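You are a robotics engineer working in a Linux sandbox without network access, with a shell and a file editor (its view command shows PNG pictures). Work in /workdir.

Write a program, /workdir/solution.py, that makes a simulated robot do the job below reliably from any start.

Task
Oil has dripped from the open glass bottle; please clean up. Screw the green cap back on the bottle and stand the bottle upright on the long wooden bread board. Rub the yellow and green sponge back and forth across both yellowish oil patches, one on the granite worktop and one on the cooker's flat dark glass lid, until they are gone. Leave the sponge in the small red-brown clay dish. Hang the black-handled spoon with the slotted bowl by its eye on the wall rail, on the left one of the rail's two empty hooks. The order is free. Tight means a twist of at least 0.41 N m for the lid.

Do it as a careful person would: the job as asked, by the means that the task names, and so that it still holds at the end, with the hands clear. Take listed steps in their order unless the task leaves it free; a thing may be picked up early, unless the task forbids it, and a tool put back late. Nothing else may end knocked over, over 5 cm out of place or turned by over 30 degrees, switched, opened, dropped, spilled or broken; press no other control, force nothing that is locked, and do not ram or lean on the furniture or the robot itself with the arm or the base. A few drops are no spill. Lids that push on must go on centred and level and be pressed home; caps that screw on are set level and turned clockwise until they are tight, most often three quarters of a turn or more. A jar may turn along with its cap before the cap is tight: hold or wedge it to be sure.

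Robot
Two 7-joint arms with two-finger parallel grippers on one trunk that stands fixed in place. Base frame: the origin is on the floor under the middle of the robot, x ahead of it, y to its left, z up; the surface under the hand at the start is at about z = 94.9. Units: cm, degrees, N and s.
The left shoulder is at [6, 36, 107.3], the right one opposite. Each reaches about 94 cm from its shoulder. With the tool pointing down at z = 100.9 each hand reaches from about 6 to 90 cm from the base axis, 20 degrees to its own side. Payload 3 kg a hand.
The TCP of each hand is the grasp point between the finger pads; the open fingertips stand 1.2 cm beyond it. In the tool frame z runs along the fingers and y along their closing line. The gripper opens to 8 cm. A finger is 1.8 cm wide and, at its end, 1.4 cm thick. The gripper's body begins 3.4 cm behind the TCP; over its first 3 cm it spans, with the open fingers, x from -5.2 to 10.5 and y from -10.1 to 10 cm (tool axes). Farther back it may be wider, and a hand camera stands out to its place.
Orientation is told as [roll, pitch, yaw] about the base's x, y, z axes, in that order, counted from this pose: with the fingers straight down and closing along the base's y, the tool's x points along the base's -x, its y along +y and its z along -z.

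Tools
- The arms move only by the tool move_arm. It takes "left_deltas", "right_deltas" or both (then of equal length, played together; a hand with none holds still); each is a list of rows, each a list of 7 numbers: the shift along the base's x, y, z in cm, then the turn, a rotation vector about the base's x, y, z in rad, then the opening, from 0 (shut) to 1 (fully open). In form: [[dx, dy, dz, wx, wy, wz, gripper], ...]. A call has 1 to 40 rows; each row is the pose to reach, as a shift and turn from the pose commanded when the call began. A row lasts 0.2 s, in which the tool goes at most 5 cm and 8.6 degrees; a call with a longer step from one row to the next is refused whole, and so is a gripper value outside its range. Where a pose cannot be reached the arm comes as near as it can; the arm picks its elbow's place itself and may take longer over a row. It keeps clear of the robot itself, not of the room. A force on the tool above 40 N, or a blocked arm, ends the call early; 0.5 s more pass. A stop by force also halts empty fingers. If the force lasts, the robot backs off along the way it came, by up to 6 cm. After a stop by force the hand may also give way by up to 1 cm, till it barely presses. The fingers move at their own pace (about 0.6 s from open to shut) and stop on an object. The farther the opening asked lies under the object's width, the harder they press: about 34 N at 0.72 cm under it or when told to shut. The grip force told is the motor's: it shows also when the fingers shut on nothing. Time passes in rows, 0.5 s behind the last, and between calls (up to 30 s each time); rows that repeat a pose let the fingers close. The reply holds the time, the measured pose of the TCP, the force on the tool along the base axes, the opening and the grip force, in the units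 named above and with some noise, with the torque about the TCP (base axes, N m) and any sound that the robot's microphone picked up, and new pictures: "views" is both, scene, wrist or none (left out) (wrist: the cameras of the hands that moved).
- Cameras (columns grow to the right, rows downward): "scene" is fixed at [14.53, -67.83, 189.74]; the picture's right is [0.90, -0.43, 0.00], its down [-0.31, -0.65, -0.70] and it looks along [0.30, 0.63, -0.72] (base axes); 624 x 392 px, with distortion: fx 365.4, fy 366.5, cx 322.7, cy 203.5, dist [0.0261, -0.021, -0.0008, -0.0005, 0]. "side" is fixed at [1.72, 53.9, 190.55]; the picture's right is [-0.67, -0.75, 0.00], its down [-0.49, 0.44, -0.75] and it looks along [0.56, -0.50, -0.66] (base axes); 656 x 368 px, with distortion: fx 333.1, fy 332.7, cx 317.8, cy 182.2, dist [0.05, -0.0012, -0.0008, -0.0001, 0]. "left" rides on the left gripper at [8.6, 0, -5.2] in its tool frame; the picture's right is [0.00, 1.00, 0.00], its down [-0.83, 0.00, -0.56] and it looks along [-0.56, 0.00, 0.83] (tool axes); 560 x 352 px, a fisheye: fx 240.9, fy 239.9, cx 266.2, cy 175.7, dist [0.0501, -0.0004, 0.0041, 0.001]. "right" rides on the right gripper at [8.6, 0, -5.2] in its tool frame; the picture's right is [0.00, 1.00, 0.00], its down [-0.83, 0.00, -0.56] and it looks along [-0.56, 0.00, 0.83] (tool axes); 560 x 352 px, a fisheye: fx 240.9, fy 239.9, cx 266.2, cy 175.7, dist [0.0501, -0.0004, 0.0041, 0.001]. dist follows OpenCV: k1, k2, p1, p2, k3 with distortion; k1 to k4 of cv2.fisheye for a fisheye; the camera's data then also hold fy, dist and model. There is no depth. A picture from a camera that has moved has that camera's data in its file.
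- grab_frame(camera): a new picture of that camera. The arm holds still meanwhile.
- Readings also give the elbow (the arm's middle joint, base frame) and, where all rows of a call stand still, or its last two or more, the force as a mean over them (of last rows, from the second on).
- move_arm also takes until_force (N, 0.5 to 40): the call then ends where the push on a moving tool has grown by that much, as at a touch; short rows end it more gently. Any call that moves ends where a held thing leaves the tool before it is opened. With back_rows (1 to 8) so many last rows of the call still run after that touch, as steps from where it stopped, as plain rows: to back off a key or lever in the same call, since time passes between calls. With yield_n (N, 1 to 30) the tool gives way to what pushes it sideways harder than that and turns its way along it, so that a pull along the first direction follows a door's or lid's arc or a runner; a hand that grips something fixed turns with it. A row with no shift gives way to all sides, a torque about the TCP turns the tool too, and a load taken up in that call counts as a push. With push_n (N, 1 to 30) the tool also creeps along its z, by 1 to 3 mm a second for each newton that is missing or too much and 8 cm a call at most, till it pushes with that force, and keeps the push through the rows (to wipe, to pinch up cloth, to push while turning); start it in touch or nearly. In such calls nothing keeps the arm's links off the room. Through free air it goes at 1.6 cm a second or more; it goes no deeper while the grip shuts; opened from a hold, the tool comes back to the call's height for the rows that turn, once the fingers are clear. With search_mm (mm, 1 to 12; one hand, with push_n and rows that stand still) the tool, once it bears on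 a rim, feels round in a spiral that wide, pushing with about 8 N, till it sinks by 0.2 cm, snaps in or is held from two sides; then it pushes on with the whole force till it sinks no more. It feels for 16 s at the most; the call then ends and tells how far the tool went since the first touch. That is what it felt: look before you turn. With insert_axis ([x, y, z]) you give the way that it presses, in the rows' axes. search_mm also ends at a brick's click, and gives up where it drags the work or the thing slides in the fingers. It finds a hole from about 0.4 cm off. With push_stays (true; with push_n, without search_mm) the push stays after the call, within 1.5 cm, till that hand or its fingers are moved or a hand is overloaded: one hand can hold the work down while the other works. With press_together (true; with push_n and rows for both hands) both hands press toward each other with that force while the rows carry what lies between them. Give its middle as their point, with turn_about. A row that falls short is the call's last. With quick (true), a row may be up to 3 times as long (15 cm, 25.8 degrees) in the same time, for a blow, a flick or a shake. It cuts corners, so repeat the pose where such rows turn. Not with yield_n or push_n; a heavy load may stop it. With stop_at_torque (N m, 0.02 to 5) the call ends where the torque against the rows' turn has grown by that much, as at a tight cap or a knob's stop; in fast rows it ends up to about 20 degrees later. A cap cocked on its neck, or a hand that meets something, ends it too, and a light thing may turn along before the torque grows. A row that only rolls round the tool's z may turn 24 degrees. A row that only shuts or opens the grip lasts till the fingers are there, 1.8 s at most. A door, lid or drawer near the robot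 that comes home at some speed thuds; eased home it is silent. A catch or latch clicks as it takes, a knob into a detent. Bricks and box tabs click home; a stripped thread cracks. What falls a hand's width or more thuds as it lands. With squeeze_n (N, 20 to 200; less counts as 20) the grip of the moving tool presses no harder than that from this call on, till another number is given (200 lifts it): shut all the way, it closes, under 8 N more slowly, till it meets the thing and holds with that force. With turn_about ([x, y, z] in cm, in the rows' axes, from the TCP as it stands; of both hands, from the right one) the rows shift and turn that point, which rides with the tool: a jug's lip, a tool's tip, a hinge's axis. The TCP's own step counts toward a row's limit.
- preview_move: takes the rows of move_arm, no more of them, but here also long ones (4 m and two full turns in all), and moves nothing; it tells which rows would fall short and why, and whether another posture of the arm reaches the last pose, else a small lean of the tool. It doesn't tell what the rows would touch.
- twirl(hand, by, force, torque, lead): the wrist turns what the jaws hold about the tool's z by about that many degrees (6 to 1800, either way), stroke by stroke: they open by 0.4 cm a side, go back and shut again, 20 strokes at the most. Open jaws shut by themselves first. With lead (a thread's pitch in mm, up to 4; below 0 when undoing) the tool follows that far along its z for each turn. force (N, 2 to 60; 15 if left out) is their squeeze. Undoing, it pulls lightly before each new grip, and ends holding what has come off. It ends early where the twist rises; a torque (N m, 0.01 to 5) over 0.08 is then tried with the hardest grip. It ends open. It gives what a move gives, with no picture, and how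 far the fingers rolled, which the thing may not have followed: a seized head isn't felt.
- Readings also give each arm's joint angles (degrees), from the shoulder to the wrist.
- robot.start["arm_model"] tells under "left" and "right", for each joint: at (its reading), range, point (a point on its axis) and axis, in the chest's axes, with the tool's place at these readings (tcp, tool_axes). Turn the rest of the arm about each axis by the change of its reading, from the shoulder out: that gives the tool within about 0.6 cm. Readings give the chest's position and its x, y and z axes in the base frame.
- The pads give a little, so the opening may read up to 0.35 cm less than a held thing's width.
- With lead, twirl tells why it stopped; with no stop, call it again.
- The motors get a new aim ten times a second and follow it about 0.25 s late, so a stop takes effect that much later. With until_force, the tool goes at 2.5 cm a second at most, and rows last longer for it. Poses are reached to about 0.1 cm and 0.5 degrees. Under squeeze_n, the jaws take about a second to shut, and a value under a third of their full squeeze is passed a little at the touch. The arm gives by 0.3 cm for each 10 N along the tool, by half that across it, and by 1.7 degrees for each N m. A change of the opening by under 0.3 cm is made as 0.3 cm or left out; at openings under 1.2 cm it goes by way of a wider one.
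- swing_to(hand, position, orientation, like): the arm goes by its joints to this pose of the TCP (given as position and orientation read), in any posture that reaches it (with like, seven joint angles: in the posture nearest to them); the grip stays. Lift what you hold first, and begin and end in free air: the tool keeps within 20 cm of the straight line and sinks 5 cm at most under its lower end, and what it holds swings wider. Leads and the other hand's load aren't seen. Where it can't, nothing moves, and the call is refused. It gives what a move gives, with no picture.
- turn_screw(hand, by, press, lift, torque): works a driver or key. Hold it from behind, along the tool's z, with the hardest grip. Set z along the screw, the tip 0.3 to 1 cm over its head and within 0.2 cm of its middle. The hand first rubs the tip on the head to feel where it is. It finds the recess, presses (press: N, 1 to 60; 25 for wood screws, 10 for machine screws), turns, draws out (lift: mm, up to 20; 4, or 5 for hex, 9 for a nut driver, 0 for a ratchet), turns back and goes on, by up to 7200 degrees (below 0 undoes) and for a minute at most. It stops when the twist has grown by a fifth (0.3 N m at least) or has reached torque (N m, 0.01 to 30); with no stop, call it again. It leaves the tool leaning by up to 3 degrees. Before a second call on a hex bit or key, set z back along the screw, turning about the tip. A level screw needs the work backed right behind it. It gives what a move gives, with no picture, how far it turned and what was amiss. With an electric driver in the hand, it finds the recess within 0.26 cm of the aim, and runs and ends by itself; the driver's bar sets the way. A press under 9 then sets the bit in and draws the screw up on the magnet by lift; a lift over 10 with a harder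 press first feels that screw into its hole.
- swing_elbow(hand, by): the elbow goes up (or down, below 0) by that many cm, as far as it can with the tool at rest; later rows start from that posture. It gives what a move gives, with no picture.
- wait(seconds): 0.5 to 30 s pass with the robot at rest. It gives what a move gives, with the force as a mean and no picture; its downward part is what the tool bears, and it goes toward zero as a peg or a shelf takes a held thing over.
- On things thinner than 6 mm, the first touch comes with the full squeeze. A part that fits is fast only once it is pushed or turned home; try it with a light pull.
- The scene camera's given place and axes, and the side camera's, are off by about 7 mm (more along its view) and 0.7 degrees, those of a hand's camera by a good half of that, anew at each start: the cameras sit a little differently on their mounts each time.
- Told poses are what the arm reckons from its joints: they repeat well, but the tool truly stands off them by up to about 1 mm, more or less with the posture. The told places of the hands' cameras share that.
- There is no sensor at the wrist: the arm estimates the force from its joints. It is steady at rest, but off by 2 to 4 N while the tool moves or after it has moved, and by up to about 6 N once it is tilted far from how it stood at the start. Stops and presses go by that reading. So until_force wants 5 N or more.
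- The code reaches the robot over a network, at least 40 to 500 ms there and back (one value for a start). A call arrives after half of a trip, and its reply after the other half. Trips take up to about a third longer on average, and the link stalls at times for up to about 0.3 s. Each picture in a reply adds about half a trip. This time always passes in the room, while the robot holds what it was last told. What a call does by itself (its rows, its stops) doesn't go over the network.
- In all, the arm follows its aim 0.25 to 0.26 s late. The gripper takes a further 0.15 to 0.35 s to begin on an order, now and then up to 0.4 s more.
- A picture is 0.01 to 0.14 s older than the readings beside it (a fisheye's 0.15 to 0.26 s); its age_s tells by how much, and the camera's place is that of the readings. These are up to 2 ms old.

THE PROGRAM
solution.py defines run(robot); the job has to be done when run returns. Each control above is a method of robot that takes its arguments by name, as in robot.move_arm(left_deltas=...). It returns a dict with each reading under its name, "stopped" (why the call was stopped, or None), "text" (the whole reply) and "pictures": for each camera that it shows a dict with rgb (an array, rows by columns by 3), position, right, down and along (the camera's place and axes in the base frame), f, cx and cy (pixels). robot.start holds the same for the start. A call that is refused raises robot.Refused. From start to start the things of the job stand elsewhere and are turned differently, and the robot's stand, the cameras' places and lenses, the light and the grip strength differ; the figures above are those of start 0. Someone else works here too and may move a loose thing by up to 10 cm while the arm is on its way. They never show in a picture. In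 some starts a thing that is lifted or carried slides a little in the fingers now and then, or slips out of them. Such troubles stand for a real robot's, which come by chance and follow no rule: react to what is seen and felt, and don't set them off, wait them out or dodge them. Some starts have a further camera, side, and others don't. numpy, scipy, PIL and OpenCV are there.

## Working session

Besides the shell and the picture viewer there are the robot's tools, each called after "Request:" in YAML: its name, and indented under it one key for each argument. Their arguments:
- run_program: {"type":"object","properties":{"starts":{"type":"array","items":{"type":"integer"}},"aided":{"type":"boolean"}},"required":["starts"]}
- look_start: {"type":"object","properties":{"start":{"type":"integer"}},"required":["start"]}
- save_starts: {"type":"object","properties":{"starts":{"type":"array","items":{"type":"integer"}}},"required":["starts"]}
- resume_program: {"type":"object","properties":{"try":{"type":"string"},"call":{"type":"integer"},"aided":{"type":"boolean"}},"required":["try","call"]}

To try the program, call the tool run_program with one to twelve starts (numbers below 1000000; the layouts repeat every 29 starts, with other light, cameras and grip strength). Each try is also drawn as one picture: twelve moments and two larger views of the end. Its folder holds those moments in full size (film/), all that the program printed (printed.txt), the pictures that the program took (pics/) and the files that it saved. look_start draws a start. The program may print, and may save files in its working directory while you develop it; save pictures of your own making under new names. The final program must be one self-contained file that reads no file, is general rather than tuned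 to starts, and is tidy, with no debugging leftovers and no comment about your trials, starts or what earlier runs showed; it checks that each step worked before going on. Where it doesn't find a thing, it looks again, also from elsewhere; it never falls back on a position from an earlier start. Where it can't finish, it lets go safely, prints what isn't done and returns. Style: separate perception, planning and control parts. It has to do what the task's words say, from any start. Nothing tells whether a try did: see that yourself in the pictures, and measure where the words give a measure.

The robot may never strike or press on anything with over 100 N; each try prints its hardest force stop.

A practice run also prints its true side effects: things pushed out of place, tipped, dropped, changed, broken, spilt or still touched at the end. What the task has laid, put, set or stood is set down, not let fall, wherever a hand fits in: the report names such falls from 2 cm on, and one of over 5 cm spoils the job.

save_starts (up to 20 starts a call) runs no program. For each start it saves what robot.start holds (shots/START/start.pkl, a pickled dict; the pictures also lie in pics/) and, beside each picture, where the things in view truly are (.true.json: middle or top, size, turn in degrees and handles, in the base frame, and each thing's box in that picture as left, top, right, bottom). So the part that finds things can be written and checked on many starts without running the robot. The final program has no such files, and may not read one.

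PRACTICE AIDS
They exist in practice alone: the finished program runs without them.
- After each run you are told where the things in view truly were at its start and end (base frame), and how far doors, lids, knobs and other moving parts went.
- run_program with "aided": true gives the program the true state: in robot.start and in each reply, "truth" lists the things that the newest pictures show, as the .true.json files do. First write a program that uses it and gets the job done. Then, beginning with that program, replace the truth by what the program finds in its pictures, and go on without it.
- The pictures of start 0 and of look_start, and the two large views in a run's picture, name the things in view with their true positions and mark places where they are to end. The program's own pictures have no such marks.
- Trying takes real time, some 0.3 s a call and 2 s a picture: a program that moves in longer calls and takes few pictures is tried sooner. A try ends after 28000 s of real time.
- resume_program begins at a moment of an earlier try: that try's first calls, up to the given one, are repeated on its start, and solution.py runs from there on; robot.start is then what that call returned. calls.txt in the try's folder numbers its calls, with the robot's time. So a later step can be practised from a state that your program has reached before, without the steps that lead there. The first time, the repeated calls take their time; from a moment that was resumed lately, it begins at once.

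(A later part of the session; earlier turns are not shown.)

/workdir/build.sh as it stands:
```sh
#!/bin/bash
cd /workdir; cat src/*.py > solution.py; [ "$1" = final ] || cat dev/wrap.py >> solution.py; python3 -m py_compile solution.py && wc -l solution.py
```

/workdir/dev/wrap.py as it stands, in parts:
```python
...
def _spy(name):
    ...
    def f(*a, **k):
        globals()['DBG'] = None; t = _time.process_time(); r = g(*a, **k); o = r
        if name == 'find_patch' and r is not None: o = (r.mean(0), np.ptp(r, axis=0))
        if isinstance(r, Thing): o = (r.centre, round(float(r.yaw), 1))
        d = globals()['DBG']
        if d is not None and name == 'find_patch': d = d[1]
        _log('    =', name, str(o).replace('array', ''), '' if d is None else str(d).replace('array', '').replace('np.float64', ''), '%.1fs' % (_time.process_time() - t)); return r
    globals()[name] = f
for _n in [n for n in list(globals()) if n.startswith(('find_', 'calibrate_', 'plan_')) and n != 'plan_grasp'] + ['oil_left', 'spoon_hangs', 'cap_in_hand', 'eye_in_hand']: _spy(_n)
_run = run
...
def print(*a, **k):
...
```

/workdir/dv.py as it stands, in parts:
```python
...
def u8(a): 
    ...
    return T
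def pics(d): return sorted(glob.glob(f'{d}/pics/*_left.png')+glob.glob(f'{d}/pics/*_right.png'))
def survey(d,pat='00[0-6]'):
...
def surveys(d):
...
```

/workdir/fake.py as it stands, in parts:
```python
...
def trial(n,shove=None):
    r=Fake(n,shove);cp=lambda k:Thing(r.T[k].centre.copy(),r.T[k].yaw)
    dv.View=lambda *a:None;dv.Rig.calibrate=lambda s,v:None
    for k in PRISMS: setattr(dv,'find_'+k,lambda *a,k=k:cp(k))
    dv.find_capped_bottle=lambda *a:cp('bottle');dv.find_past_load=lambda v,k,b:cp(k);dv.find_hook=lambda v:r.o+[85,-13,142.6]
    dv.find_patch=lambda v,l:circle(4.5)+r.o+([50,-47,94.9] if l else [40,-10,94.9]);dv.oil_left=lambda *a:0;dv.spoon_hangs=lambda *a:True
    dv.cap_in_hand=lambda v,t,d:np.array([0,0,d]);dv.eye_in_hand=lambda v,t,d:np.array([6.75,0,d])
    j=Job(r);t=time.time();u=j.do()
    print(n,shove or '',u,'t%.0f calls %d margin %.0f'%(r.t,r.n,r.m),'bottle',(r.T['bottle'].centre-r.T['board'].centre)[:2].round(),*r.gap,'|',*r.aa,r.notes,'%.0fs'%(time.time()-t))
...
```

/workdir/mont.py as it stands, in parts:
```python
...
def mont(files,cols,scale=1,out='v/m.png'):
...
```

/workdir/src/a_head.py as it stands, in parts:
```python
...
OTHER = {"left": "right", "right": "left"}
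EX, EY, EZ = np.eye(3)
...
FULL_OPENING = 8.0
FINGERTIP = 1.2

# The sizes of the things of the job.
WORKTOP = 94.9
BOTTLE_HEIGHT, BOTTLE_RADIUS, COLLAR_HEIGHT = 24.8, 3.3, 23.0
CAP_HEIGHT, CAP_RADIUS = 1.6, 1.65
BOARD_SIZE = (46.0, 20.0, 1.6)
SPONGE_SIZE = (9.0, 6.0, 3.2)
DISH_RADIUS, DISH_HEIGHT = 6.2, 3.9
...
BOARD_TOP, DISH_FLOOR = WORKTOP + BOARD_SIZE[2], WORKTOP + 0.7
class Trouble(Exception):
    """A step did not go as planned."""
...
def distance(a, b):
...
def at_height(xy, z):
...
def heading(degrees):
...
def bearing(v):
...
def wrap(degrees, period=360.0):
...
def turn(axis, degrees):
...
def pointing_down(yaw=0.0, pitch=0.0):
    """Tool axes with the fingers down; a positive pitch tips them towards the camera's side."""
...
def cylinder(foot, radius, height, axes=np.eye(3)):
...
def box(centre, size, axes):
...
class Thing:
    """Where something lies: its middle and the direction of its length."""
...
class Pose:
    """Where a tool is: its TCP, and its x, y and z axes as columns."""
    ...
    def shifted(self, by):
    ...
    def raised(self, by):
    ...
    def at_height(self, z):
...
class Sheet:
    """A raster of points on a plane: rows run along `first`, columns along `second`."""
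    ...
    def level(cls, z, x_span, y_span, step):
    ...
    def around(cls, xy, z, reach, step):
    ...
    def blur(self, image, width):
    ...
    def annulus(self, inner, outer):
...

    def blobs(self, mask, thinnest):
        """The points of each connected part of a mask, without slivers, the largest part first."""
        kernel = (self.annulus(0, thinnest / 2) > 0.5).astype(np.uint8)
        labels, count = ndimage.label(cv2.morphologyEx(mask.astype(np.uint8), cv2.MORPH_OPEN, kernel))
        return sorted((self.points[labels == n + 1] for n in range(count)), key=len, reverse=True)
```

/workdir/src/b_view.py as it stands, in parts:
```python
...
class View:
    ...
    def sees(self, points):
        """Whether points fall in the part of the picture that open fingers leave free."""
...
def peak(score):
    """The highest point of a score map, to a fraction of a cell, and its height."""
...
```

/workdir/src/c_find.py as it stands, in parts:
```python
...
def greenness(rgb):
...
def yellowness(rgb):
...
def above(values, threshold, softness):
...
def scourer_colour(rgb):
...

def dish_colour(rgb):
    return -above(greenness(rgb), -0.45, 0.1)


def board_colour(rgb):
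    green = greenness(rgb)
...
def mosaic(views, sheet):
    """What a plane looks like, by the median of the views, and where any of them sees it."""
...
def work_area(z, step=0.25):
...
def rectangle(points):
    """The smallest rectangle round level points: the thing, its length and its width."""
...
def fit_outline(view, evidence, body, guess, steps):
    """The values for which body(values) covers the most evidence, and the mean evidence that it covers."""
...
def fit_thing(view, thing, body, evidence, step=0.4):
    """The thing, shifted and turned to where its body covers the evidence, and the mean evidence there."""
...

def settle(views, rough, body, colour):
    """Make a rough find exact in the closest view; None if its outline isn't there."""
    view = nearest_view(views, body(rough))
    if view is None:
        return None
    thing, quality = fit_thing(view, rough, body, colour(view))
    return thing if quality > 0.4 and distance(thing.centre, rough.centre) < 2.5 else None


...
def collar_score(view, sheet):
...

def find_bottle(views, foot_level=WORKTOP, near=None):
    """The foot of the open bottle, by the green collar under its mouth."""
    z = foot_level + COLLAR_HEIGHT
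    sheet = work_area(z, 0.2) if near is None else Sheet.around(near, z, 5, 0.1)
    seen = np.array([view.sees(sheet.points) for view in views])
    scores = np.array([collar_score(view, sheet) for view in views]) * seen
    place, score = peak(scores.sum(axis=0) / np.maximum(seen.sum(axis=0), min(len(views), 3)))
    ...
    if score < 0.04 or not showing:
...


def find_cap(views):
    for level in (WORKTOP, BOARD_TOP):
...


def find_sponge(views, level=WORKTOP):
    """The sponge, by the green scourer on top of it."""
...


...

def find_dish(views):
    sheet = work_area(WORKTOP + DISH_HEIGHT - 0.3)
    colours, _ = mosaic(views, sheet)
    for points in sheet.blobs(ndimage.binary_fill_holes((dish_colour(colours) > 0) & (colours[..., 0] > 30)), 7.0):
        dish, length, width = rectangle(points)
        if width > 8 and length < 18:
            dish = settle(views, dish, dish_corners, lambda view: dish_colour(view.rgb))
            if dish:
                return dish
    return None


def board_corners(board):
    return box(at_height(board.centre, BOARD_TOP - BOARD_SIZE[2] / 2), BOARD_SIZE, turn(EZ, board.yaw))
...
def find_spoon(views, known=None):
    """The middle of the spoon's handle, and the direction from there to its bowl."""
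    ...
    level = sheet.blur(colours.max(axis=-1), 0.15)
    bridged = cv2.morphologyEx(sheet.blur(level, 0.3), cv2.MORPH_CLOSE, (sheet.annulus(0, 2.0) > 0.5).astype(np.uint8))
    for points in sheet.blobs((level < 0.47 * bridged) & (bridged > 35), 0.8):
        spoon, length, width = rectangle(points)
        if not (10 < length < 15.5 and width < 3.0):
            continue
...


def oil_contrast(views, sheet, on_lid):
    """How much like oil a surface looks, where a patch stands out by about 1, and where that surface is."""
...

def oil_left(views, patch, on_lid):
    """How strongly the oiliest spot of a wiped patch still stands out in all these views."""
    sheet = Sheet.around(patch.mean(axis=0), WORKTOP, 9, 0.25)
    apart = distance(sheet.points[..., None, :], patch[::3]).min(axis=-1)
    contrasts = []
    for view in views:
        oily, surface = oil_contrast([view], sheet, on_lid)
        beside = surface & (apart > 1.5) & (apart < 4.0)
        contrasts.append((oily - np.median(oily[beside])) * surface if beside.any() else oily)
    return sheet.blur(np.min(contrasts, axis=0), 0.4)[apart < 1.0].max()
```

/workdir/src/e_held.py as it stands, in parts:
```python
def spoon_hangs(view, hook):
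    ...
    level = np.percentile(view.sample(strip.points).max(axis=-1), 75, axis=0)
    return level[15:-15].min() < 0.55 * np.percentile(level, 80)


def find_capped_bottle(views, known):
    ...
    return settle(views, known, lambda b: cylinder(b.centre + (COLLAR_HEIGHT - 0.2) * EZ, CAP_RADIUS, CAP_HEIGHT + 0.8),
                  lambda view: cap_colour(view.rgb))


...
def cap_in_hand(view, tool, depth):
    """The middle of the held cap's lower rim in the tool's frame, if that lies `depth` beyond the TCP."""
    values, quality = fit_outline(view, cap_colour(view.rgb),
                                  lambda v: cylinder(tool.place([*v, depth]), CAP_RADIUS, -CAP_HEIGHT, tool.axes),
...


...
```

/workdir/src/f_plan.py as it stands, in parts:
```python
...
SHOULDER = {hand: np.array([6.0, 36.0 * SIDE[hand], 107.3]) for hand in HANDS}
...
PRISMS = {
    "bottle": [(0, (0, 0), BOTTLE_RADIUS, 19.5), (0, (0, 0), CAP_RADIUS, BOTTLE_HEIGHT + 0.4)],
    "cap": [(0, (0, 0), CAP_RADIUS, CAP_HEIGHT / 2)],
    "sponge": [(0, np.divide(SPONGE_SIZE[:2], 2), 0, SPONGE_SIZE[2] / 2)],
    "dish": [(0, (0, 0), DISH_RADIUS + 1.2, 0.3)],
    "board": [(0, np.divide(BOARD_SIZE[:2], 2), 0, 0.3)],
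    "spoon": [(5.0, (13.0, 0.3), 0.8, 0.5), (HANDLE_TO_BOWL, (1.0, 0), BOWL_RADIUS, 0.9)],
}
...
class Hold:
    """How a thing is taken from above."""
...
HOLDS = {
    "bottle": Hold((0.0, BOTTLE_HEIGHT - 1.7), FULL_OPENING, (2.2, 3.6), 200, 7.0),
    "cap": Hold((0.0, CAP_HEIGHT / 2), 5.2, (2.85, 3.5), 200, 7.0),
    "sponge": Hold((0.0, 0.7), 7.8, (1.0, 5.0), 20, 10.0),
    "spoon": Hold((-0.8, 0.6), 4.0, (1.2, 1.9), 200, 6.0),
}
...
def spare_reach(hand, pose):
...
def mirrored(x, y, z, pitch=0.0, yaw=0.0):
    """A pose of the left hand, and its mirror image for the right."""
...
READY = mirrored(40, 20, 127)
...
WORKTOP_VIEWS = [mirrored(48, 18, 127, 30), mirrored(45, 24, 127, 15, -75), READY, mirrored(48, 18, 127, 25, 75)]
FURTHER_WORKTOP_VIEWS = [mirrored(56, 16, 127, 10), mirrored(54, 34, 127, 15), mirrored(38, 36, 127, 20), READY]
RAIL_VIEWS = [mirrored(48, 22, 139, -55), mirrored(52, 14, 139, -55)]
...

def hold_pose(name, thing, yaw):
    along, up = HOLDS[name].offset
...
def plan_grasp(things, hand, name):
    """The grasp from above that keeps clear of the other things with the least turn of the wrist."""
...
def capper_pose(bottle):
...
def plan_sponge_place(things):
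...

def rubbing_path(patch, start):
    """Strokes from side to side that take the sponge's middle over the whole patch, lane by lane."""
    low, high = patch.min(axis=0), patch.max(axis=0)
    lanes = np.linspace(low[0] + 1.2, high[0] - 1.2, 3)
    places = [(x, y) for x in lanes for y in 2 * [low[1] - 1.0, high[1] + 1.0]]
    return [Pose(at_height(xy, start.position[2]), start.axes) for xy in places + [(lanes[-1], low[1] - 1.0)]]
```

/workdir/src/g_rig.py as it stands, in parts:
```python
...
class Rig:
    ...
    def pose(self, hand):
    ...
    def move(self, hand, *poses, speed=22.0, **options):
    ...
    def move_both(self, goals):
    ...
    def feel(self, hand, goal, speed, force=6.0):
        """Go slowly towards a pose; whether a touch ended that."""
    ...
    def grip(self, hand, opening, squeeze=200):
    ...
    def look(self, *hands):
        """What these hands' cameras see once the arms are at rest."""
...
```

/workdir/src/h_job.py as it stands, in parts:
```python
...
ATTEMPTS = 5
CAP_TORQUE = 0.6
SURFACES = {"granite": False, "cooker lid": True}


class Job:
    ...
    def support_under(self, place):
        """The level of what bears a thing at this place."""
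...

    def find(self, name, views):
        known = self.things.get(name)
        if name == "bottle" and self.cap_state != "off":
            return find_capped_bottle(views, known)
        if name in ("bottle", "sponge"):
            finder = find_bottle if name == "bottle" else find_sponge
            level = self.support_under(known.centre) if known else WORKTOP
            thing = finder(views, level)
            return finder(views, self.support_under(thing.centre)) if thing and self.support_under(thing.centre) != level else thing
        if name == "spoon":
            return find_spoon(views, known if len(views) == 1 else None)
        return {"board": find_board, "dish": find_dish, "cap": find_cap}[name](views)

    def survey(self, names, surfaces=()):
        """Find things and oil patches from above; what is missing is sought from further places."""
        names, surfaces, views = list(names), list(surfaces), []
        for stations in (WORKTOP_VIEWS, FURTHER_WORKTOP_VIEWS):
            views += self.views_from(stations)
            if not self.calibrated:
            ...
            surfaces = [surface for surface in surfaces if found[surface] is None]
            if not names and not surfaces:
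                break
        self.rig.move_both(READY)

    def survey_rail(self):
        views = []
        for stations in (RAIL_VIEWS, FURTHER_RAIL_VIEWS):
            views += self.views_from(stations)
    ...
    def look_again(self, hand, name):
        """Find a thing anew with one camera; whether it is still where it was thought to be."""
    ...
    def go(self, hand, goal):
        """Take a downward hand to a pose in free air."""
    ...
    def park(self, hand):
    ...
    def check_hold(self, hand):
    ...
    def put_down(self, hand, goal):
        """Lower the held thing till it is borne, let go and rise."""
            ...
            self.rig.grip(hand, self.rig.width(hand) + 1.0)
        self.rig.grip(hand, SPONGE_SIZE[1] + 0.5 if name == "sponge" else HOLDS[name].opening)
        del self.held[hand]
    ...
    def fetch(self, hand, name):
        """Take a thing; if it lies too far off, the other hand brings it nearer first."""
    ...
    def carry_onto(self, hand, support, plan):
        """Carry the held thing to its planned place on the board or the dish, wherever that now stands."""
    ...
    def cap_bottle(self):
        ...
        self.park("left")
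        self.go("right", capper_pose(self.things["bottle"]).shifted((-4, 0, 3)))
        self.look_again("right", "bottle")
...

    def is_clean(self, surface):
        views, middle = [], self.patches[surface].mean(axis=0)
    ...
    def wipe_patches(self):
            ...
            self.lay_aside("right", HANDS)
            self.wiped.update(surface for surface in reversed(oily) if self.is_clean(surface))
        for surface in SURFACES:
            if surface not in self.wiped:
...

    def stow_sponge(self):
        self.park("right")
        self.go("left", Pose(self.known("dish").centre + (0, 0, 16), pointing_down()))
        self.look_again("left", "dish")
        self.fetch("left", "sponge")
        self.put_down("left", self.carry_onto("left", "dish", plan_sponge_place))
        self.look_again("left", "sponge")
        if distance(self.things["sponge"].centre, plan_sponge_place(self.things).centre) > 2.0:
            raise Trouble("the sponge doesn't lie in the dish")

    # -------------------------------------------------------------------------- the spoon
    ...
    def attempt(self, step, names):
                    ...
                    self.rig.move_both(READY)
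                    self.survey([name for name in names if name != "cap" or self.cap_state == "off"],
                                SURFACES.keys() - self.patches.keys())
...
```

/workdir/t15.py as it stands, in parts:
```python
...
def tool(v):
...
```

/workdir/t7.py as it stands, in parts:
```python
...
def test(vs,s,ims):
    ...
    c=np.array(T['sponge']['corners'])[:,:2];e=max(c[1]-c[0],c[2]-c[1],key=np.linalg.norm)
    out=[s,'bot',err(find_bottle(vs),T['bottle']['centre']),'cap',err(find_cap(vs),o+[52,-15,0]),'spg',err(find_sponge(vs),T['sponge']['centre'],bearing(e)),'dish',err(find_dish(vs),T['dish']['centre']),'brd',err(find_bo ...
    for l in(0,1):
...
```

View /workdir/v/m.png

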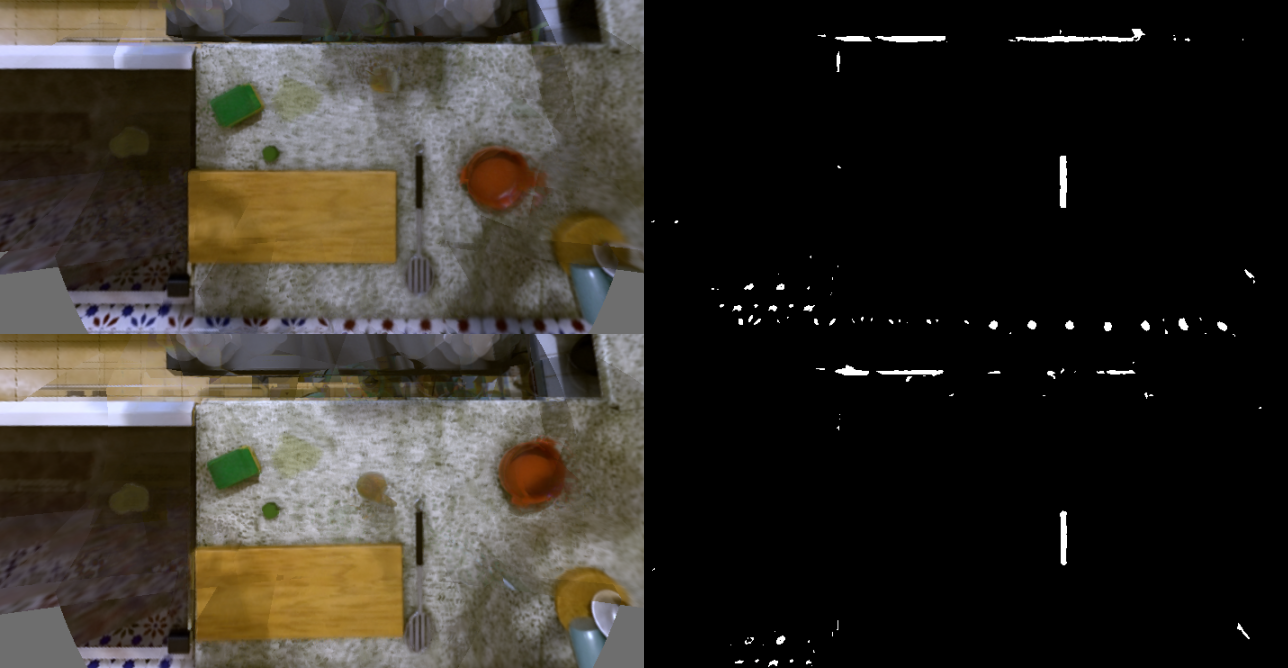

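```bash
cd /workdir && cat > ed.py <<'EOF'
def rep(f,a,b,n=1):
    f='/workdir/src/'+f if '/' not in f else f
    s=open(f).read();assert s.count(a)>=1,(f,a);assert n==0 or s.count(a)==n,(f,a,s.count(a));open(f,'w').write(s.replace(a,b))
def func(f,name,new):
    """replace a def (top-level or method) by new text"""
    import re
    f='/workdir/src/'+f;L=open(f).read().split('\n')
    i=[k for k,l in enumerate(L) if re.match(r'\s*def %s\('%name,l)];assert len(i)==1,(name,i);i=i[0]
    ind=len(L[i])-len(L[i].lstrip());j=i+1
    while j<len(L) and (not L[j].strip() or len(L[j])-len(L[j].lstrip())>ind): j+=1
    k=j
    while not L[j-1].strip(): j-=1
    if new.strip(): L[i:j]=new.strip('\n').split('\n')
    else: L[i:k]=[]
    open(f,'w').write('\n'.join(L))
EOF
python3 - <<'EOF'
from ed import *
rep('a_head.py','FINGERTIP = 1.2\n','FINGERTIP = 1.2\nDECK_FRONT = 29.0  # nearer than this, the cameras see the robot\'s own deck\n')
func('c_find.py','cap_colour','''
def cap_colour(rgb, least_green=0.13):
    """Like the other colour tests: 1 where the colour is the thing's, -1 where it is not."""
    green = greenness(rgb)
    return np.minimum.reduce([above(green, least_green, 0.06), -above(green, 0.58, 0.06),
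                              above(yellowness(rgb), 0.45, 0.15)])
''')
func('c_find.py','dish_colour','''
def dish_colour(rgb):
    """The sponge may lie in the dish, so its green counts neither for nor against."""
    return np.maximum(-above(greenness(rgb), -0.45, 0.1), np.minimum(scourer_colour(rgb), 0))
''')
rep('c_find.py','def settle(views, rough, body, colour):','def settle(views, rough, body, colour, least=0.4):')
rep('c_find.py','return thing if quality > 0.4 and','return thing if quality > least and')
func('c_find.py','find_dish','''
def find_dish(views):
    sheet = work_area(WORKTOP + DISH_HEIGHT - 0.3)
    colours, _ = mosaic(views, sheet)
    clay = (dish_colour(colours) > 0) & (colours[..., 0] > 30)
    for points in sheet.blobs(ndimage.binary_fill_holes(sheet.bridge(clay, 4.0)), 7.0):
        dish, length, width = rectangle(points)
        if width > 8 and length < 18:
            dish = settle(views, dish, dish_corners, lambda view: dish_colour(view.rgb), least=0.15)
            if dish:
                return dish
    return None
''')
rep('a_head.py','''    def blobs(self''','''    def bridge(self, image, radius):
        """The image with dark gaps filled that are too narrow for a disc of this radius."""
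        kernel = (self.annulus(0, radius) > 0.5).astype(np.uint8)
        return cv2.morphologyEx(np.asarray(image, np.float32), cv2.MORPH_CLOSE, kernel)

    def blobs(self''')
rep('c_find.py',"cv2.morphologyEx(sheet.blur(level, 0.3), cv2.MORPH_CLOSE, (sheet.annulus(0, 2.0) > 0.5).astype(np.uint8))","sheet.bridge(sheet.blur(level, 0.3), 2.0)")
rep('c_find.py',"if not (10 < length < 15.5 and width < 3.0):","if not (10 < length < 15.5 and width < 3.0 and spoon.centre[0] > DECK_FRONT):")
func('c_find.py','find_sponge','''
def scourer_corners(sponge):
    return box(sponge.centre + (SPONGE_SIZE[2] - SCOURER) / 2 * EZ, (*SPONGE_SIZE[:2], SCOURER), turn(EZ, sponge.yaw))


def find_sponge(views, level=WORKTOP):
    """The sponge, by the green scourer on top of it."""
    sheet = work_area(level + SPONGE_SIZE[2] - SCOURER / 2)
    for points in sheet.blobs(scourer_colour(mosaic(views, sheet)[0]) > 0, 2.0):
        sponge, length, width = rectangle(at_height(points, level + SPONGE_SIZE[2] / 2))
        if 7 < length < 12 and 4.5 < width < 8.5:
            sponge = settle(views, sponge, scourer_corners, lambda view: scourer_colour(view.rgb))
            if sponge:
                return sponge
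    return None


def sponge_level(view, sponge):
    """The height of the sponge's middle, by how large it looks from nearby."""
    sight = (view.position - sponge.centre) / (view.position - sponge.centre)[2]

    def corners(values):
        return scourer_corners(Thing(sponge.centre + at_height(values, 0) + values[2] * sight, sponge.yaw + values[3]))

    return sponge.centre[2] + fit_outline(view, scourer_colour(view.rgb), corners, np.zeros(4), (0.3, 0.3, 1, 2))[0][2]
''')
rep('a_head.py','SPONGE_SIZE = (9.0, 6.0, 3.2)','SPONGE_SIZE, SCOURER = (9.0, 6.0, 3.2), 0.7')
func('c_find.py','oil_left','''
def oil_left(views, patch, on_lid):
    """How strongly the oiliest spot of a patch stands out from the surface beside it."""
    sheet = Sheet.around(patch.mean(axis=0), WORKTOP, 11, 0.25)
    apart = distance(sheet.points[..., None, :], patch[::3]).min(axis=-1)
    oily, surface = oil_contrast(views, sheet, on_lid)
    beside = surface & (apart > 1.0) & (apart < 4.0)
    background = sheet.blur(oily * beside, 2.0) / np.maximum(sheet.blur(beside, 2.0), 0.001)
    return sheet.blur((oily - background) * surface, 0.4)[apart < 0.5].max()
''')
func('e_held.py','find_capped_bottle','')
rep('e_held.py','''    return level[15:-15].min() < 0.55 * np.percentile(level, 80)
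''','''    return level[15:-15].min() < 0.55 * np.percentile(level, 80)
''')
rep('c_find.py','''def find_cap(views):''','''def top_corners(bottle):
    return cylinder(bottle.centre + (COLLAR_HEIGHT - 0.2) * EZ, CAP_RADIUS, CAP_HEIGHT + 0.8)


def find_capped_bottle(views, foot_level):
    """The foot of the bottle, by the cap on top of it."""
    sheet = work_area(foot_level + COLLAR_HEIGHT + 1.0)
    for points in sheet.blobs(cap_colour(mosaic(views, sheet)[0]) > 0, 2.2):
        bottle, _, width = rectangle(at_height(points, foot_level))
        bottle = settle(views, bottle, top_corners, lambda view: cap_colour(view.rgb)) if width < 5.0 else None
        if bottle:
            return bottle
    return None


def find_cap(views):''')
func('c_find.py','find_bottle','''
def find_bottle(views, foot_level):
    """The foot of the open bottle, by the green collar under its mouth."""
    z = foot_level + COLLAR_HEIGHT
    sheet = work_area(z, 0.2)
    seen = np.array([view.sees(sheet.points) for view in views])
    scores = np.array([collar_score(view, sheet) for view in views]) * seen
    place, score = peak(scores.sum(axis=0) / np.maximum(seen.sum(axis=0), min(len(views), 3)))
    showing = [view for view in views if view.sees(sheet.place(place))]
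    global DBG; DBG=(score,len(showing))
    if score < 0.04 or not showing:
        return None
    sheet = Sheet.around(sheet.place(place), z, 3.2, 0.05)
    place, _ = peak(sum(collar_score(view, sheet) for view in showing))
    return Thing(at_height(sheet.place(place), foot_level))
''')
rep('e_held.py','fit_outline(view, cap_colour(view.rgb),','fit_outline(view, cap_colour(view.rgb, least_green=0.0),')
# planning
rep('f_plan.py','FURTHER_WORKTOP_VIEWS = [mirrored(56, 16, 127, 10), mirrored(54, 34, 127, 15), mirrored(38, 36, 127, 20), READY]',
 'FURTHER_WORKTOP_VIEWS = [mirrored(62, 16, 129, -8, -25), mirrored(64, 27, 129, -8), mirrored(46, 36, 127, 20), READY]')
rep('f_plan.py','''def hold_pose(name''','''def viewing_pose(hand, point):
    """A pose from which the camera looks down on a point ahead of it."""
    yaw = bearing(point - SHOULDER[hand])
    return Pose(point - 3 * heading(yaw) + 8 * EZ, pointing_down(yaw, -20))


def hold_pose(name''')
rep('f_plan.py','"sponge": Hold((0.0, 0.7), 7.8,','"sponge": Hold((0.0, 0.9), FULL_OPENING,')
rep('f_plan.py','''    "spoon": [(5.0''','''    "oil": [(0, (0, 0), 2.5, 0.0)],
    "spoon": [(5.0''')
func('f_plan.py','rubbing_path','''
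def rubbing_path(patch, start):
    """Strokes from side to side over the whole patch. They widen, to take up what earlier ones have pushed aside."""
    low, high = patch.min(axis=0), patch.max(axis=0)
    middle = (low[0] + high[0]) / 2
    places = []
    for count, lane in enumerate((0.0, 0.0, 1.5, -1.5, -2.0, 2.0, 0.0)):
        beyond = 0.75 * count - 1.5
        places += [(middle + lane, low[1] - beyond), (middle + lane, high[1] + beyond)]
    return [Pose(at_height(xy, start.position[2]), start.axes) for xy in places + [start.position]]
''')
EOF
grep -n "PRISMS" src/*.py; sed -n 1,60p fake.py
```

```text
src/f_plan.py:11:PRISMS = {
src/f_plan.py:77:    for offset, (half_length, half_width), rounding, _ in PRISMS[name]:
src/f_plan.py:93:        for offset, half_sizes, rounding, top in PRISMS[name] if name not in but else ():
src/f_plan.py:191:    tops = [thing.centre[2] + PRISMS[other][-1][3] for other, thing in things.items()
src/h_job.py:138:        self.rig.move(hand, *route(self.things, hand, tool, above_goal, set(PRISMS) - {"bottle"} | {name}), speed=14.0)
src/h_job.py:401:        self.survey(PRISMS, SURFACES)
import dv,sys
from dv import *
exec(open('dev/kin0.py').read().split('class Cam')[0])
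import warnings;warnings.simplefilter('ignore')
class Fake:
    class Refused(Exception):pass
    def __init__(s,n,shove=None):
        st=pickle.load(open(f'shots/{n}/start.pkl','rb'));s.c={h:Chain(st,h) for h in HANDS};s.q={h:s.c[h].at.copy() for h in HANDS}
        s.P={h:Pose(*s.c[h].fk(s.q[h])[:2]) for h in HANDS};s.w={h:8. for h in HANDS};s.t=0;s.held={};s.notes=[];s.m=99;s.gap=(99,);s.n=0;s.aa=(99,)
        T=truth(n);o=np.array(T['6']['top'])-[84.8,-13,137.1];s.o=o
        c=np.array(T['sponge']['corners'])[:,:2];e=max(c[1]-c[0],c[2]-c[1],key=np.linalg.norm)
        s.T=dict(bottle=Thing(at_height(T['bottle']['centre'],WORKTOP)),cap=Thing(o+[52,-15,95.7]),sponge=Thing(at_height(T['sponge']['centre'],96.5),wrap(bearing(e),180)),dish=Thing(at_height(T['dish']['centre'],98.5)),board=Thing(at_height(T['board']['centre'],96.2),T['board']['yaw']),spoon=Thing(np.array(T['spoon']['centre'])-[8.25,0,0]))
        if shove: s.T[shove[0]].centre+=shove[1]
        s.start=s.reply(None)
    def reply(s,stopped):
        r=dict(stopped=stopped,time=s.t,pictures={h:None for h in HANDS})
        for h in HANDS:r.update({h+'_position':s.P[h].position.copy(),h+'_orientation':Rotation.from_matrix(s.P[h].axes@DOWN).as_euler('xyz',degrees=True),h+'_grip_width':s.w[h]})
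        return r
    def where(s):
        import traceback;return '/'.join(f.name for f in traceback.extract_stack() if 'h_job' in f.filename)[15:]
    def balls(s,h):
        p,R,P,A=s.c[h].fk(s.q[h]);b=A[5]*(-SIDE[h])
        L=[(*(P[1]+t*(P[3]-P[1])),7) for t in(.5,1)]+[(*(P[3]+t*(P[5]-P[3])),6) for t in(.3,.6,1)]+[(*(P[5]+8*b+t*unit(P[3]-P[5])),5) for t in(0,7,14)]
        return np.vstack([arm_balls(h,s.P[h],s.w[h])[:-3],L])
    def move_arm(s,left_deltas=None,right_deltas=None,**k):
        D={h:np.array(d) for h,d in zip(HANDS,(left_deltas,right_deltas)) if d is not None};P0=dict(s.P);s.t+=.8;s.n+=1
        for h,d in D.items():
            assert 1<=len(d)<=40;z=np.vstack([np.zeros(7),d]);assert np.linalg.norm(np.diff(z[:,:3],axis=0),axis=1).max()<=5
            r=Rotation.from_rotvec(z[:,3:6]);assert (r[1:]*r[:-1].inv()).magnitude().max()<.15 and np.linalg.norm(np.diff(z[:,3:6],axis=0),axis=1).max()<.15+9*('x' in sys.argv),(s.where(),z)
            g=d[0,6]*8
            if g>0:
                if h in s.held and s.held[h][0]=='spoon' and s.P[h].position[2]>120: s.hung=True
                s.held.pop(h,None);s.w[h]=g
            elif h not in s.held:
                n=min(HOLDS,key=lambda n:distance(s.T[n].centre[:2],s.P[h].position[:2])+99*(n=='cap' and h=='left' and s.P[h].position[2]>100));t=s.T[n]
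                s.held[h]=(n,(t.centre-s.P[h].position)@s.P[h].axes,t.yaw-tool_yaw(h,s.P[h]));s.w[h]=dict(bottle=2.6 if s.P[h].position[2]>112 else 6.5,cap=3.2,sponge=2.4,spoon=1.5)[n]
        for i in range(len(d)):
            s.t+=.2
            for h,d in D.items():
                s.P[h]=Pose(P0[h].position+d[i,:3],Rotation.from_rotvec(d[i,3:6]).as_matrix()@P0[h].axes)
                c=s.c[h];s.q[h],ok=c.ik(s.q[h],s.P[h].position,s.P[h].axes,margin=0)
                m=min((s.q[h]-c.lim[:,0]).min(),(c.lim[:,1]-s.q[h]).min());s.m=min(s.m,m)
                if (not ok or m<3) and (h,s.where()) not in [x[:2] for x in s.notes]:s.notes.append((h,s.where(),ok,s.q[h].round(),s.P[h].position.round()))
                if h in s.held:
                    n,off,dy=s.held[h];s.T[n]=Thing(s.P[h].place(off),dy+tool_yaw(h,s.P[h]))
                b=s.balls(h);near=distance(s.P[h].position[:2],s.T['bottle'].centre[:2])<6
                g=clearance({'bottle':s.T['bottle']},b[19:] if near else b)
                if g<s.gap[0]:s.gap=(round(g,1),h,s.where())
                b2=s.balls(OTHER[h]);g=(distance(b[:,None,:3],b2[:,:3])-b[:,3:]-b2[:,3]).min()
                if g<s.aa[0]:s.aa=(round(g,1),h,s.where())
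                if 'until_force' in k and h in s.held and d[-1,2]<-1.2:
                    z=s.T[n].centre[2];xy=s.T[n].centre
                    lv=BOARD_TOP if outside(s.T['board'],(23,10),xy)<0 else DISH_FLOOR if distance(xy[:2],s.T['dish'].centre[:2])<3 else WORKTOP
                    rest=dict(bottle=lv,sponge=lv+1.6,cap=lv+.8 if z<110 else 121.1,spoon=lv+.8 if z<110 else 136.5-7.55)[n]
                    if z<=rest:
                        s.P[h]=s.P[h].raised(rest-z);s.T[n].centre[2]=rest;return s.reply('force')
        return s.reply(None)
    def twirl(s,hand,**k):
        s.held.pop(hand,None);s.w[hand]=5;s.t+=36;s.P[hand]=Pose(s.P[hand].position-.3*EZ,turn(EZ,84)@s.P[hand].axes);s.q[hand][6]-=84;return dict(s.reply('the twist at the wrist rose to the torque asked for'),**{'fingers rolled':264})
def trial(n,shove=None):
```

```bash
cd /workdir && python3 - <<'EOF'
from ed import *
J='h_job.py'
func(J,'find','''
    def find(self, name, views):
        known = self.things.get(name)
        if name == "spoon":
            return find_spoon(views, known if len(views) == 1 else None)
        if name not in ("bottle", "sponge"):
            return {"board": find_board, "dish": find_dish, "cap": find_cap}[name](views)
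        finder = find_sponge if name == "sponge" else find_bottle if self.cap_state == "off" else find_capped_bottle
        level = self.support_under(known.centre) if known else WORKTOP
        thing = finder(views, level)
        if thing and self.support_under(thing.centre) != level:
            return finder(views, self.support_under(thing.centre))
        return thing
''')
rep(J,'''            if not names and not surfaces:
                break
        self.rig.move_both(READY)
''','''            if not names and not surfaces:
                break
        if "granite" in self.patches:
            self.things["oil"] = Thing(self.patches["granite"].mean(axis=0))
        self.rig.move_both(READY)
        return views
''')
rep(J,'''        names, surfaces, views = list(names), list(surfaces), []
''','''        names, surfaces, views = list(names), list(surfaces), []
        self.rig.move_both(READY)
''')
rep(J,'''                    self.rig.move_both(READY)
                    self.survey([name''','''                    self.survey([name''')
rep(J,'''        self.rig.grip(hand, SPONGE_SIZE[1] + 0.5 if name == "sponge" else HOLDS[name].opening)''',
'''        in_dish = self.support_under(goal.position) == DISH_FLOOR
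        self.rig.grip(hand, OPENING_IN_DISH if in_dish else HOLDS[name].opening)''')
rep(J,'CAP_TORQUE = 0.6\n','CAP_TORQUE = 0.6\nOPENING_IN_DISH = 7.4\nTHINGS = ("board", "dish", "bottle", "cap", "sponge", "spoon")\n')
rep(J,'self.survey(PRISMS, SURFACES)','self.survey(THINGS, SURFACES)')
rep(J,'''        self.go("right", capper_pose(self.things["bottle"]).shifted((-4, 0, 3)))''','''        self.go("right", viewing_pose("right", self.things["bottle"].centre + BOTTLE_HEIGHT * EZ))''')
func(J,'is_clean','')
rep(J,'''            self.wiped.update(surface for surface in reversed(oily) if self.is_clean(surface))
''','''            self.go("right", READY["right"])
            views = self.survey(["dish", "sponge"])
            self.wiped.update(name for name in oily if oil_left(views, self.patches[name], SURFACES[name]) < 0.6)
''')
func(J,'stow_sponge','''
    def stow_sponge(self):
        self.known("dish")
        self.fetch("left", "sponge")
        self.put_down("left", self.carry_onto("left", "dish", plan_sponge_place))
        (view,), place = self.rig.look("left"), plan_sponge_place(self.things).centre
        sponge = self.find("sponge", [view])
        if sponge is None or distance(sponge.centre, place) > 2.0 or sponge_level(view, sponge) > place[2] + 1.0:
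            raise Trouble("the sponge doesn't lie flat in the dish")
''')
rep('/workdir/dev/wrap.py',"['oil_left',","['oil_left', 'sponge_level',")
EOF
cat > t21.py <<'EOF'
import dv
from dv import *
from t15 import tool
for d in ['runs/007_start5','runs/007_start1','runs/007_start17','runs/007_start0']:
    vs,mk=survey(d);S=surveys(d);print(d)
    for s in [S[0]]+S[-2:]:
        vv=[mk(f) for f in s];print(' survey',os.path.basename(s[0])[:3],*[(None if t is None else t.centre) for t in (find_dish(vv),find_sponge(vv),find_spoon(vv),find_capped_bottle(vv,BOARD_TOP))])
    for f in pics(d):
        v=mk(f);t=tool(v);z=t.position[2];n=os.path.basename(f)
        if 106.9<z<108.2:
            for lv in ([WORKTOP] if z<107.5 else [DISH_FLOOR]):
                s=find_sponge([v],lv)
                if s: print('  ',n,s.centre,'%.2f'%sponge_level(v,s), find_dish([v]) if lv>95 else '')
        if abs(z-125.3)<.2 and t.position[0]>60 or abs(z-96.5)<.2: 
            r=cap_in_hand(v,t,1.58)
            if r is not None: print('  cap',n,r,end='')
        if abs(z-128.3)<.2: print('  capped',n,find_capped_bottle([v],BOARD_TOP))
EOF
python3 t21.py | sed 's/Thing(centre=array//; s/np.float64//; s/_right.png//g'
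```

```text
runs/007_start5
 survey 003 [48.58 41.97 98.5 ] [ 47.4  -22.93  96.5 ] [63.17 18.11 95.7 ] None
 survey 414 None [48.65 42.37 96.5 ] [63.1  18.18 95.7 ] None
 survey 438 None [48.66 42.39 96.5 ] [63.14 18.17 95.7 ] None
  cap 045 [0.24 0.06 1.58]  cap 048 [0.16 0.04 1.58]  cap 052 [0.17 0.05 1.58]  cap 057 [0.17 0.04 1.58]  capped 076 None
   182 [ 47.4  -22.88  96.5 ] 96.77 
   229 [ 47.65 -13.38  96.5 ] 96.71 
   289 [ 39.75 -20.04  96.5 ] 96.67 
   323 [ 48.03 -23.1   96.5 ] 96.62 
   348_left.png [ 47.97 -18.64  96.5 ] 96.70 
   350_left.png [ 48.   -18.56  96.5 ] 96.60 
runs/007_start1
 survey 003 [56.75 34.11 98.5 ] [ 32.11 -23.94  96.5 ] [58.15 18.2  95.7 ] None
 survey 262 [56.52 34.09 98.5 ] [56.95 33.94 96.5 ] [58.02 18.26 95.7 ] None
 survey 286 [56.68 33.89 98.5 ] [56.94 33.96 96.5 ] [58.04 18.24 95.7 ] None
  cap 047 [-0.04  0.17  1.58]  cap 050 [0.1  0.14 1.58]  cap 054 [0.09 0.13 1.58]  cap 059 [0.11 0.14 1.58]  capped 078 ([70.09,  3.23, 96.5 ]), yaw=(2.451200528946062))
   082_left.png [ 32.2  -23.95  96.5 ] 96.95 
runs/007_start17
 survey 003 [35.37 40.31 98.5 ] [ 44.17 -13.02  96.5 ] [58.33 28.26 95.7 ] None
 survey 428 [35.4  40.27 98.5 ] None [58.44 28.22 95.7 ] None
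 survey 454 [35.29 40.31 98.5 ] None [58.34 28.21 95.7 ] None
  cap 047 [0.07 0.07 1.58]  cap 050 [-0.11  0.07  1.58]  cap 054 [-0.11  0.06  1.58]  cap 059 [-0.1   0.06  1.58]  cap 105 [0.08 0.07 1.58]  cap 107 [0.02 0.08 1.58]  cap 111 [-0.05  0.09  1.58]  cap 116 [0.01 0.07 1.58]  cap 158 [0.01 0.1  1.58]  cap 160 [-0.08  0.11  1.58]  cap 164 [-0.08  0.12  1.58]  cap 168 [-0.09  0.1   1.58]  capped 185 ([ 65.93, -15.73,  96.5 ]), yaw=(-1.0175086443137937))
   187 [ 44.05 -13.06  96.5 ] 96.91 
   233 [41.93 -3.7  96.5 ] 96.90 
   267 [ 44.92 -22.91  96.5 ] 96.82 
   310 [ 39.78 -20.62  96.5 ] 96.97 
   312 [ 39.87 -20.59  96.5 ] 96.81 
   347 [ 50.95 -25.08  96.5 ] 96.60 
runs/007_start0
 survey 003 [56.43 34.45 98.5 ] [ 41.28 -22.24  96.5 ] [58.22 18.03 95.7 ] None
 survey 336 [56.44 34.52 98.5 ] None [58.21 18.15 95.7 ] [61.29  1.61 96.5 ]
 survey 352 [56.44 34.48 98.5 ] None [58.19 18.2  95.7 ] [61.27  1.62 96.5 ]
  cap 046 [-0.02  0.11  1.58]  cap 049 [-0.08  0.08  1.58]  cap 053 [-0.08  0.09  1.58]  cap 058 [-0.08  0.08  1.58]  capped 075 ([61.22,  1.83, 96.5 ]), yaw=(0.7767407019453522))
   078 [ 41.3  -22.22  96.5 ] 96.89 
   128 [ 42.  -17.   96.5] 96.81 
   165 [ 41.94 -22.92  96.5 ] 96.79 
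```

```bash
cd /workdir && cat > t22.py <<'EOF'
import dv
from dv import *
from t15 import tool
ims=[]
for d in ['runs/007_start5','runs/007_start1']:
    vs,mk=survey(d);S=surveys(d)
    for f in pics(d):
        v=mk(f);t=tool(v);z=t.position[2];n=os.path.basename(f)
        if 107.5<z<108.2:
            sheet = work_area(DISH_FLOOR + 2.85);c=mosaic([v],sheet)[0]
            for p in sheet.blobs(scourer_colour(c) > 0, 2.0):
                s,l,w=rectangle(at_height(p,97.2));print(n,s,l,w,v.sees(scourer_corners(s)),fit_thing(v,s,scourer_corners,scourer_colour(v.rgb)),sponge_level(v,s))
            ims+=[u8(v.rgb[30:270,150:400]),u8(scourer_colour(v.rgb[30:270,150:400])*120+128)]
    vv=[mk(f) for f in S[-1]];s=find_sponge(vv);sheet=Sheet.around(s.centre,98.5,12,.1);c=mosaic(vv,sheet)[0];ims+=[u8(c),u8(dish_colour(c)*120+128)]
mont(ims,4,1.2)
EOF
python3 t22.py | sed 's/Thing(centre=array//g; s/np.float64//g; s/_right.png//g'
```

```text
360_left.png ([50.5 , 42.25, 97.2 ]), yaw=0.0) 12.0 6.5 [ True  True  True  True  True  True  True  True] (([48.99, 41.97, 97.2 ]), yaw=(-0.20857123551184992)), (0.9924469326728407)) 98.389466661473
```

View /workdir/v/m.png

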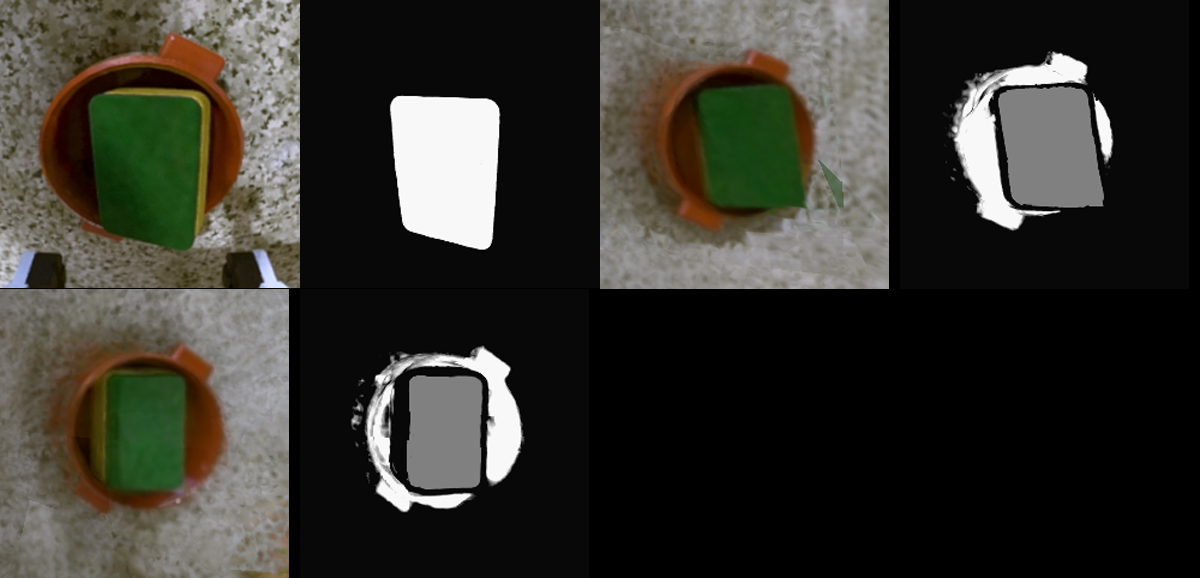

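```bash
cd /workdir && python3 - <<'EOF'
from ed import *
J='h_job.py';C='c_find.py'
func(C,'sponge_level','')
func(C,'find_sponge','''
def perched_sponge(view, sponge):
    """The sponge at its true height, if from nearby it looks too large to be lying on its support."""
    sight = view.position - sponge.centre

    def moved(values):
        return Thing(sponge.centre + at_height(values, 0) + values[2] * sight / sight[2], sponge.yaw + values[3])

    values, _ = fit_outline(view, scourer_colour(view.rgb), lambda v: scourer_corners(moved(v)),
                            np.zeros(4), (0.3, 0.3, 1.0, 2.0))
    global DBG; DBG=values
    return moved(values) if values[2] > 0.85 and np.linalg.norm(sight) < 22 else None


def find_sponge(views, level):
    """The sponge, by the green scourer on top of it."""
    sheet = work_area(level + SPONGE_SIZE[2] - SCOURER / 2)
    for points in sheet.blobs(scourer_colour(mosaic(views, sheet)[0]) > 0, 2.0):
        sponge, length, width = rectangle(at_height(points, level + SPONGE_SIZE[2] / 2))
        if 7 < length < 14 and 4.5 < width < 9:
            sponge = settle(views, sponge, scourer_corners, lambda view: scourer_colour(view.rgb))
            if sponge:
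                return perched_sponge(min(views, key=lambda view: distance(view.position, sponge.centre)), sponge) or sponge
    return None
''')
rep(C,'''    clay = (dish_colour(colours) > 0) & (colours[..., 0] > 30)
    for points in sheet.blobs(ndimage.binary_fill_holes(sheet.bridge(clay, 4.0)), 7.0):''','''    covered = (dish_colour(colours) > -0.5) & (colours.max(axis=-1) > 30)
    for points in sheet.blobs(ndimage.binary_fill_holes(sheet.bridge(covered, 0.6)), 7.0):''')
func(J,'stow_sponge','''
    def sponge_is_stowed(self):
        off = self.known("sponge").centre - plan_sponge_place(self.things).centre
        return np.linalg.norm(off) < 2.0 and abs(off[2]) < 0.5

    def stow_sponge(self):
        self.known("dish")
        if not self.sponge_is_stowed():
            self.fetch("left", "sponge")
            self.put_down("left", self.carry_onto("left", "dish", plan_sponge_place))
        self.go("left", hold_pose("sponge", self.things["sponge"], 0).raised(HOLDS["sponge"].hover))
        self.look_again("left", "sponge")
        if not self.sponge_is_stowed():
            raise Trouble("the sponge doesn't lie flat in the dish")
''')
rep(J,'''        self.known("dish")
        if not self.sponge_is_stowed():
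            self.fetch("left", "sponge")
            self.put_down("left", self.carry_onto("left", "dish", plan_sponge_place))
        self.go("left", hold_pose("sponge", self.things["sponge"], 0).raised(HOLDS["sponge"].hover))
        self.look_again("left", "sponge")
''','''        self.known("dish")
        if self.sponge_is_stowed():
            self.hover_over("left", "sponge")
        if not self.sponge_is_stowed():
            self.fetch("left", "sponge")
            self.put_down("left", self.carry_onto("left", "dish", plan_sponge_place))
            self.look_again("left", "sponge")
''')
func(J,'take','''
    def opening_for(self, name):
        return OPENING_IN_DISH if self.support_under(self.known(name).centre) == DISH_FLOOR else HOLDS[name].opening

    def hover_over(self, hand, name):
        """Bring the open hand over a thing, following it till a close look shows it in place."""
        self.rig.opening[hand] = self.opening_for(name)
        self.park(OTHER[hand])
        for _ in range(4):
            self.go(hand, plan_grasp(self.things, hand, name).raised(HOLDS[name].hover))
            if self.look_again(hand, name):
                break

    def take(self, hand, name):
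        self.hover_over(hand, name)
        grasp = plan_grasp(self.things, hand, name)
        if spare_reach(hand, grasp) < -0.6:
            raise Trouble(f"the {name} is out of the {hand} hand's reach")
        self.rig.move(hand, grasp.raised(3.0), speed=10.0)
        self.rig.feel(hand, grasp, 2.5, force=9.0)
        if distance(self.rig.pose(hand).position, grasp.position) > 0.8:
            raise Trouble(f"the fingers met something on their way round the {name}")
        self.held[hand] = name
        self.rig.grip(hand, 0.0, HOLDS[name].squeeze)
        self.check_hold(hand)
''')
rep('/workdir/dev/wrap.py'," 'sponge_level',","")
EOF
sed -i 's/find_bottle(vs)/find_bottle(vs,WORKTOP)/; s/find_sponge(vs)/find_sponge(vs,WORKTOP)/' t7.py; python3 t7.py; sed -n 60,90p fake.py; ./build.sh
```

```text
0 bot [-0.04 -0.  ] cap [0.01 0.04] spg [0.  0.1]0.6 dish [-0.01  0.19] brd [-0.15  0.  ]0.0 spn [ 0.33 -0.01]0.3 p [ 40. -10.   9.  10.] 0.97 p [ 50. -47.   6.   8.] 1.14 5.1s
1 bot [ 0.02 -0.09] cap [ 0.02 -0.01] spg [-0.05  0.03]0.5 dish [-0.02  0.24] brd [-0.02 -0.16]-0.4 spn [-0.14  0.03]0.4 p [ 40. -10.   6.   8.] 1.15 p [ 50. -47.   6.   9.] 1.13 4.8s
5 bot [ 0.15 -0.05] cap [ 0.12 -0.01] spg [ 0.09 -0.02]0.0 dish [0.28 0.19] brd [0.02 0.09]-0.5 spn [-0.15 -0.1 ]0.3 p [ 40. -10.   9.  10.] 0.98 p [ 50. -47.   6.   8.] 1.38 4.6s
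9 bot [-0.02 -0.14] cap [ 0.04 -0.08] spg [-0.01 -0.19]-0.2 dish [-0.26  0.  ] brd [-0.07 -0.15]-0.2 spn [-0.34 -0.08]0.4 p [ 40. -10.   6.   8.] 1.23 p [ 50. -47.   7.   8.] 1.12 4.9s
17 bot [0.19 0.07] cap [ 0.04 -0.01] spg [-0.08  0.03]-0.6 dish [0.08 0.44] brd [-0.07 -0.  ]0.0 spn [0.07 0.06]0.5 p [ 40. -10.   6.   8.] 1.43 p [ 50. -47.   6.   9.] 1.15 4.9s
25 bot [0.07 0.12] cap [0.11 0.12] spg [0.08 0.13]0.4 dish [0.07 0.28] brd [-0.21 -0.  ]0.1 spn [-0.12  0.17]0.6 p [ 40. -10.   6.   8.] 1.43 p [ 50. -47.   6.   9.] 1.05 4.9s
def trial(n,shove=None):
    r=Fake(n,shove);cp=lambda k:Thing(r.T[k].centre.copy(),r.T[k].yaw)
    dv.View=lambda *a:None;dv.Rig.calibrate=lambda s,v:None
    for k in PRISMS: setattr(dv,'find_'+k,lambda *a,k=k:cp(k))
    dv.find_capped_bottle=lambda *a:cp('bottle');dv.find_past_load=lambda v,k,b:cp(k);dv.find_hook=lambda v:r.o+[85,-13,142.6]
    dv.find_patch=lambda v,l:circle(4.5)+r.o+([50,-47,94.9] if l else [40,-10,94.9]);dv.oil_left=lambda *a:0;dv.spoon_hangs=lambda *a:True
    dv.cap_in_hand=lambda v,t,d:np.array([0,0,d]);dv.eye_in_hand=lambda v,t,d:np.array([6.75,0,d])
    j=Job(r);t=time.time();u=j.do()
    print(n,shove or '',u,'t%.0f calls %d margin %.0f'%(r.t,r.n,r.m),'bottle',(r.T['bottle'].centre-r.T['board'].centre)[:2].round(),*r.gap,'|',*r.aa,r.notes,'%.0fs'%(time.time()-t))
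if __name__=='__main__':
    for n in [int(a) for a in sys.argv[1:] if a!='x']: trial(n)
1621 solution.py
```

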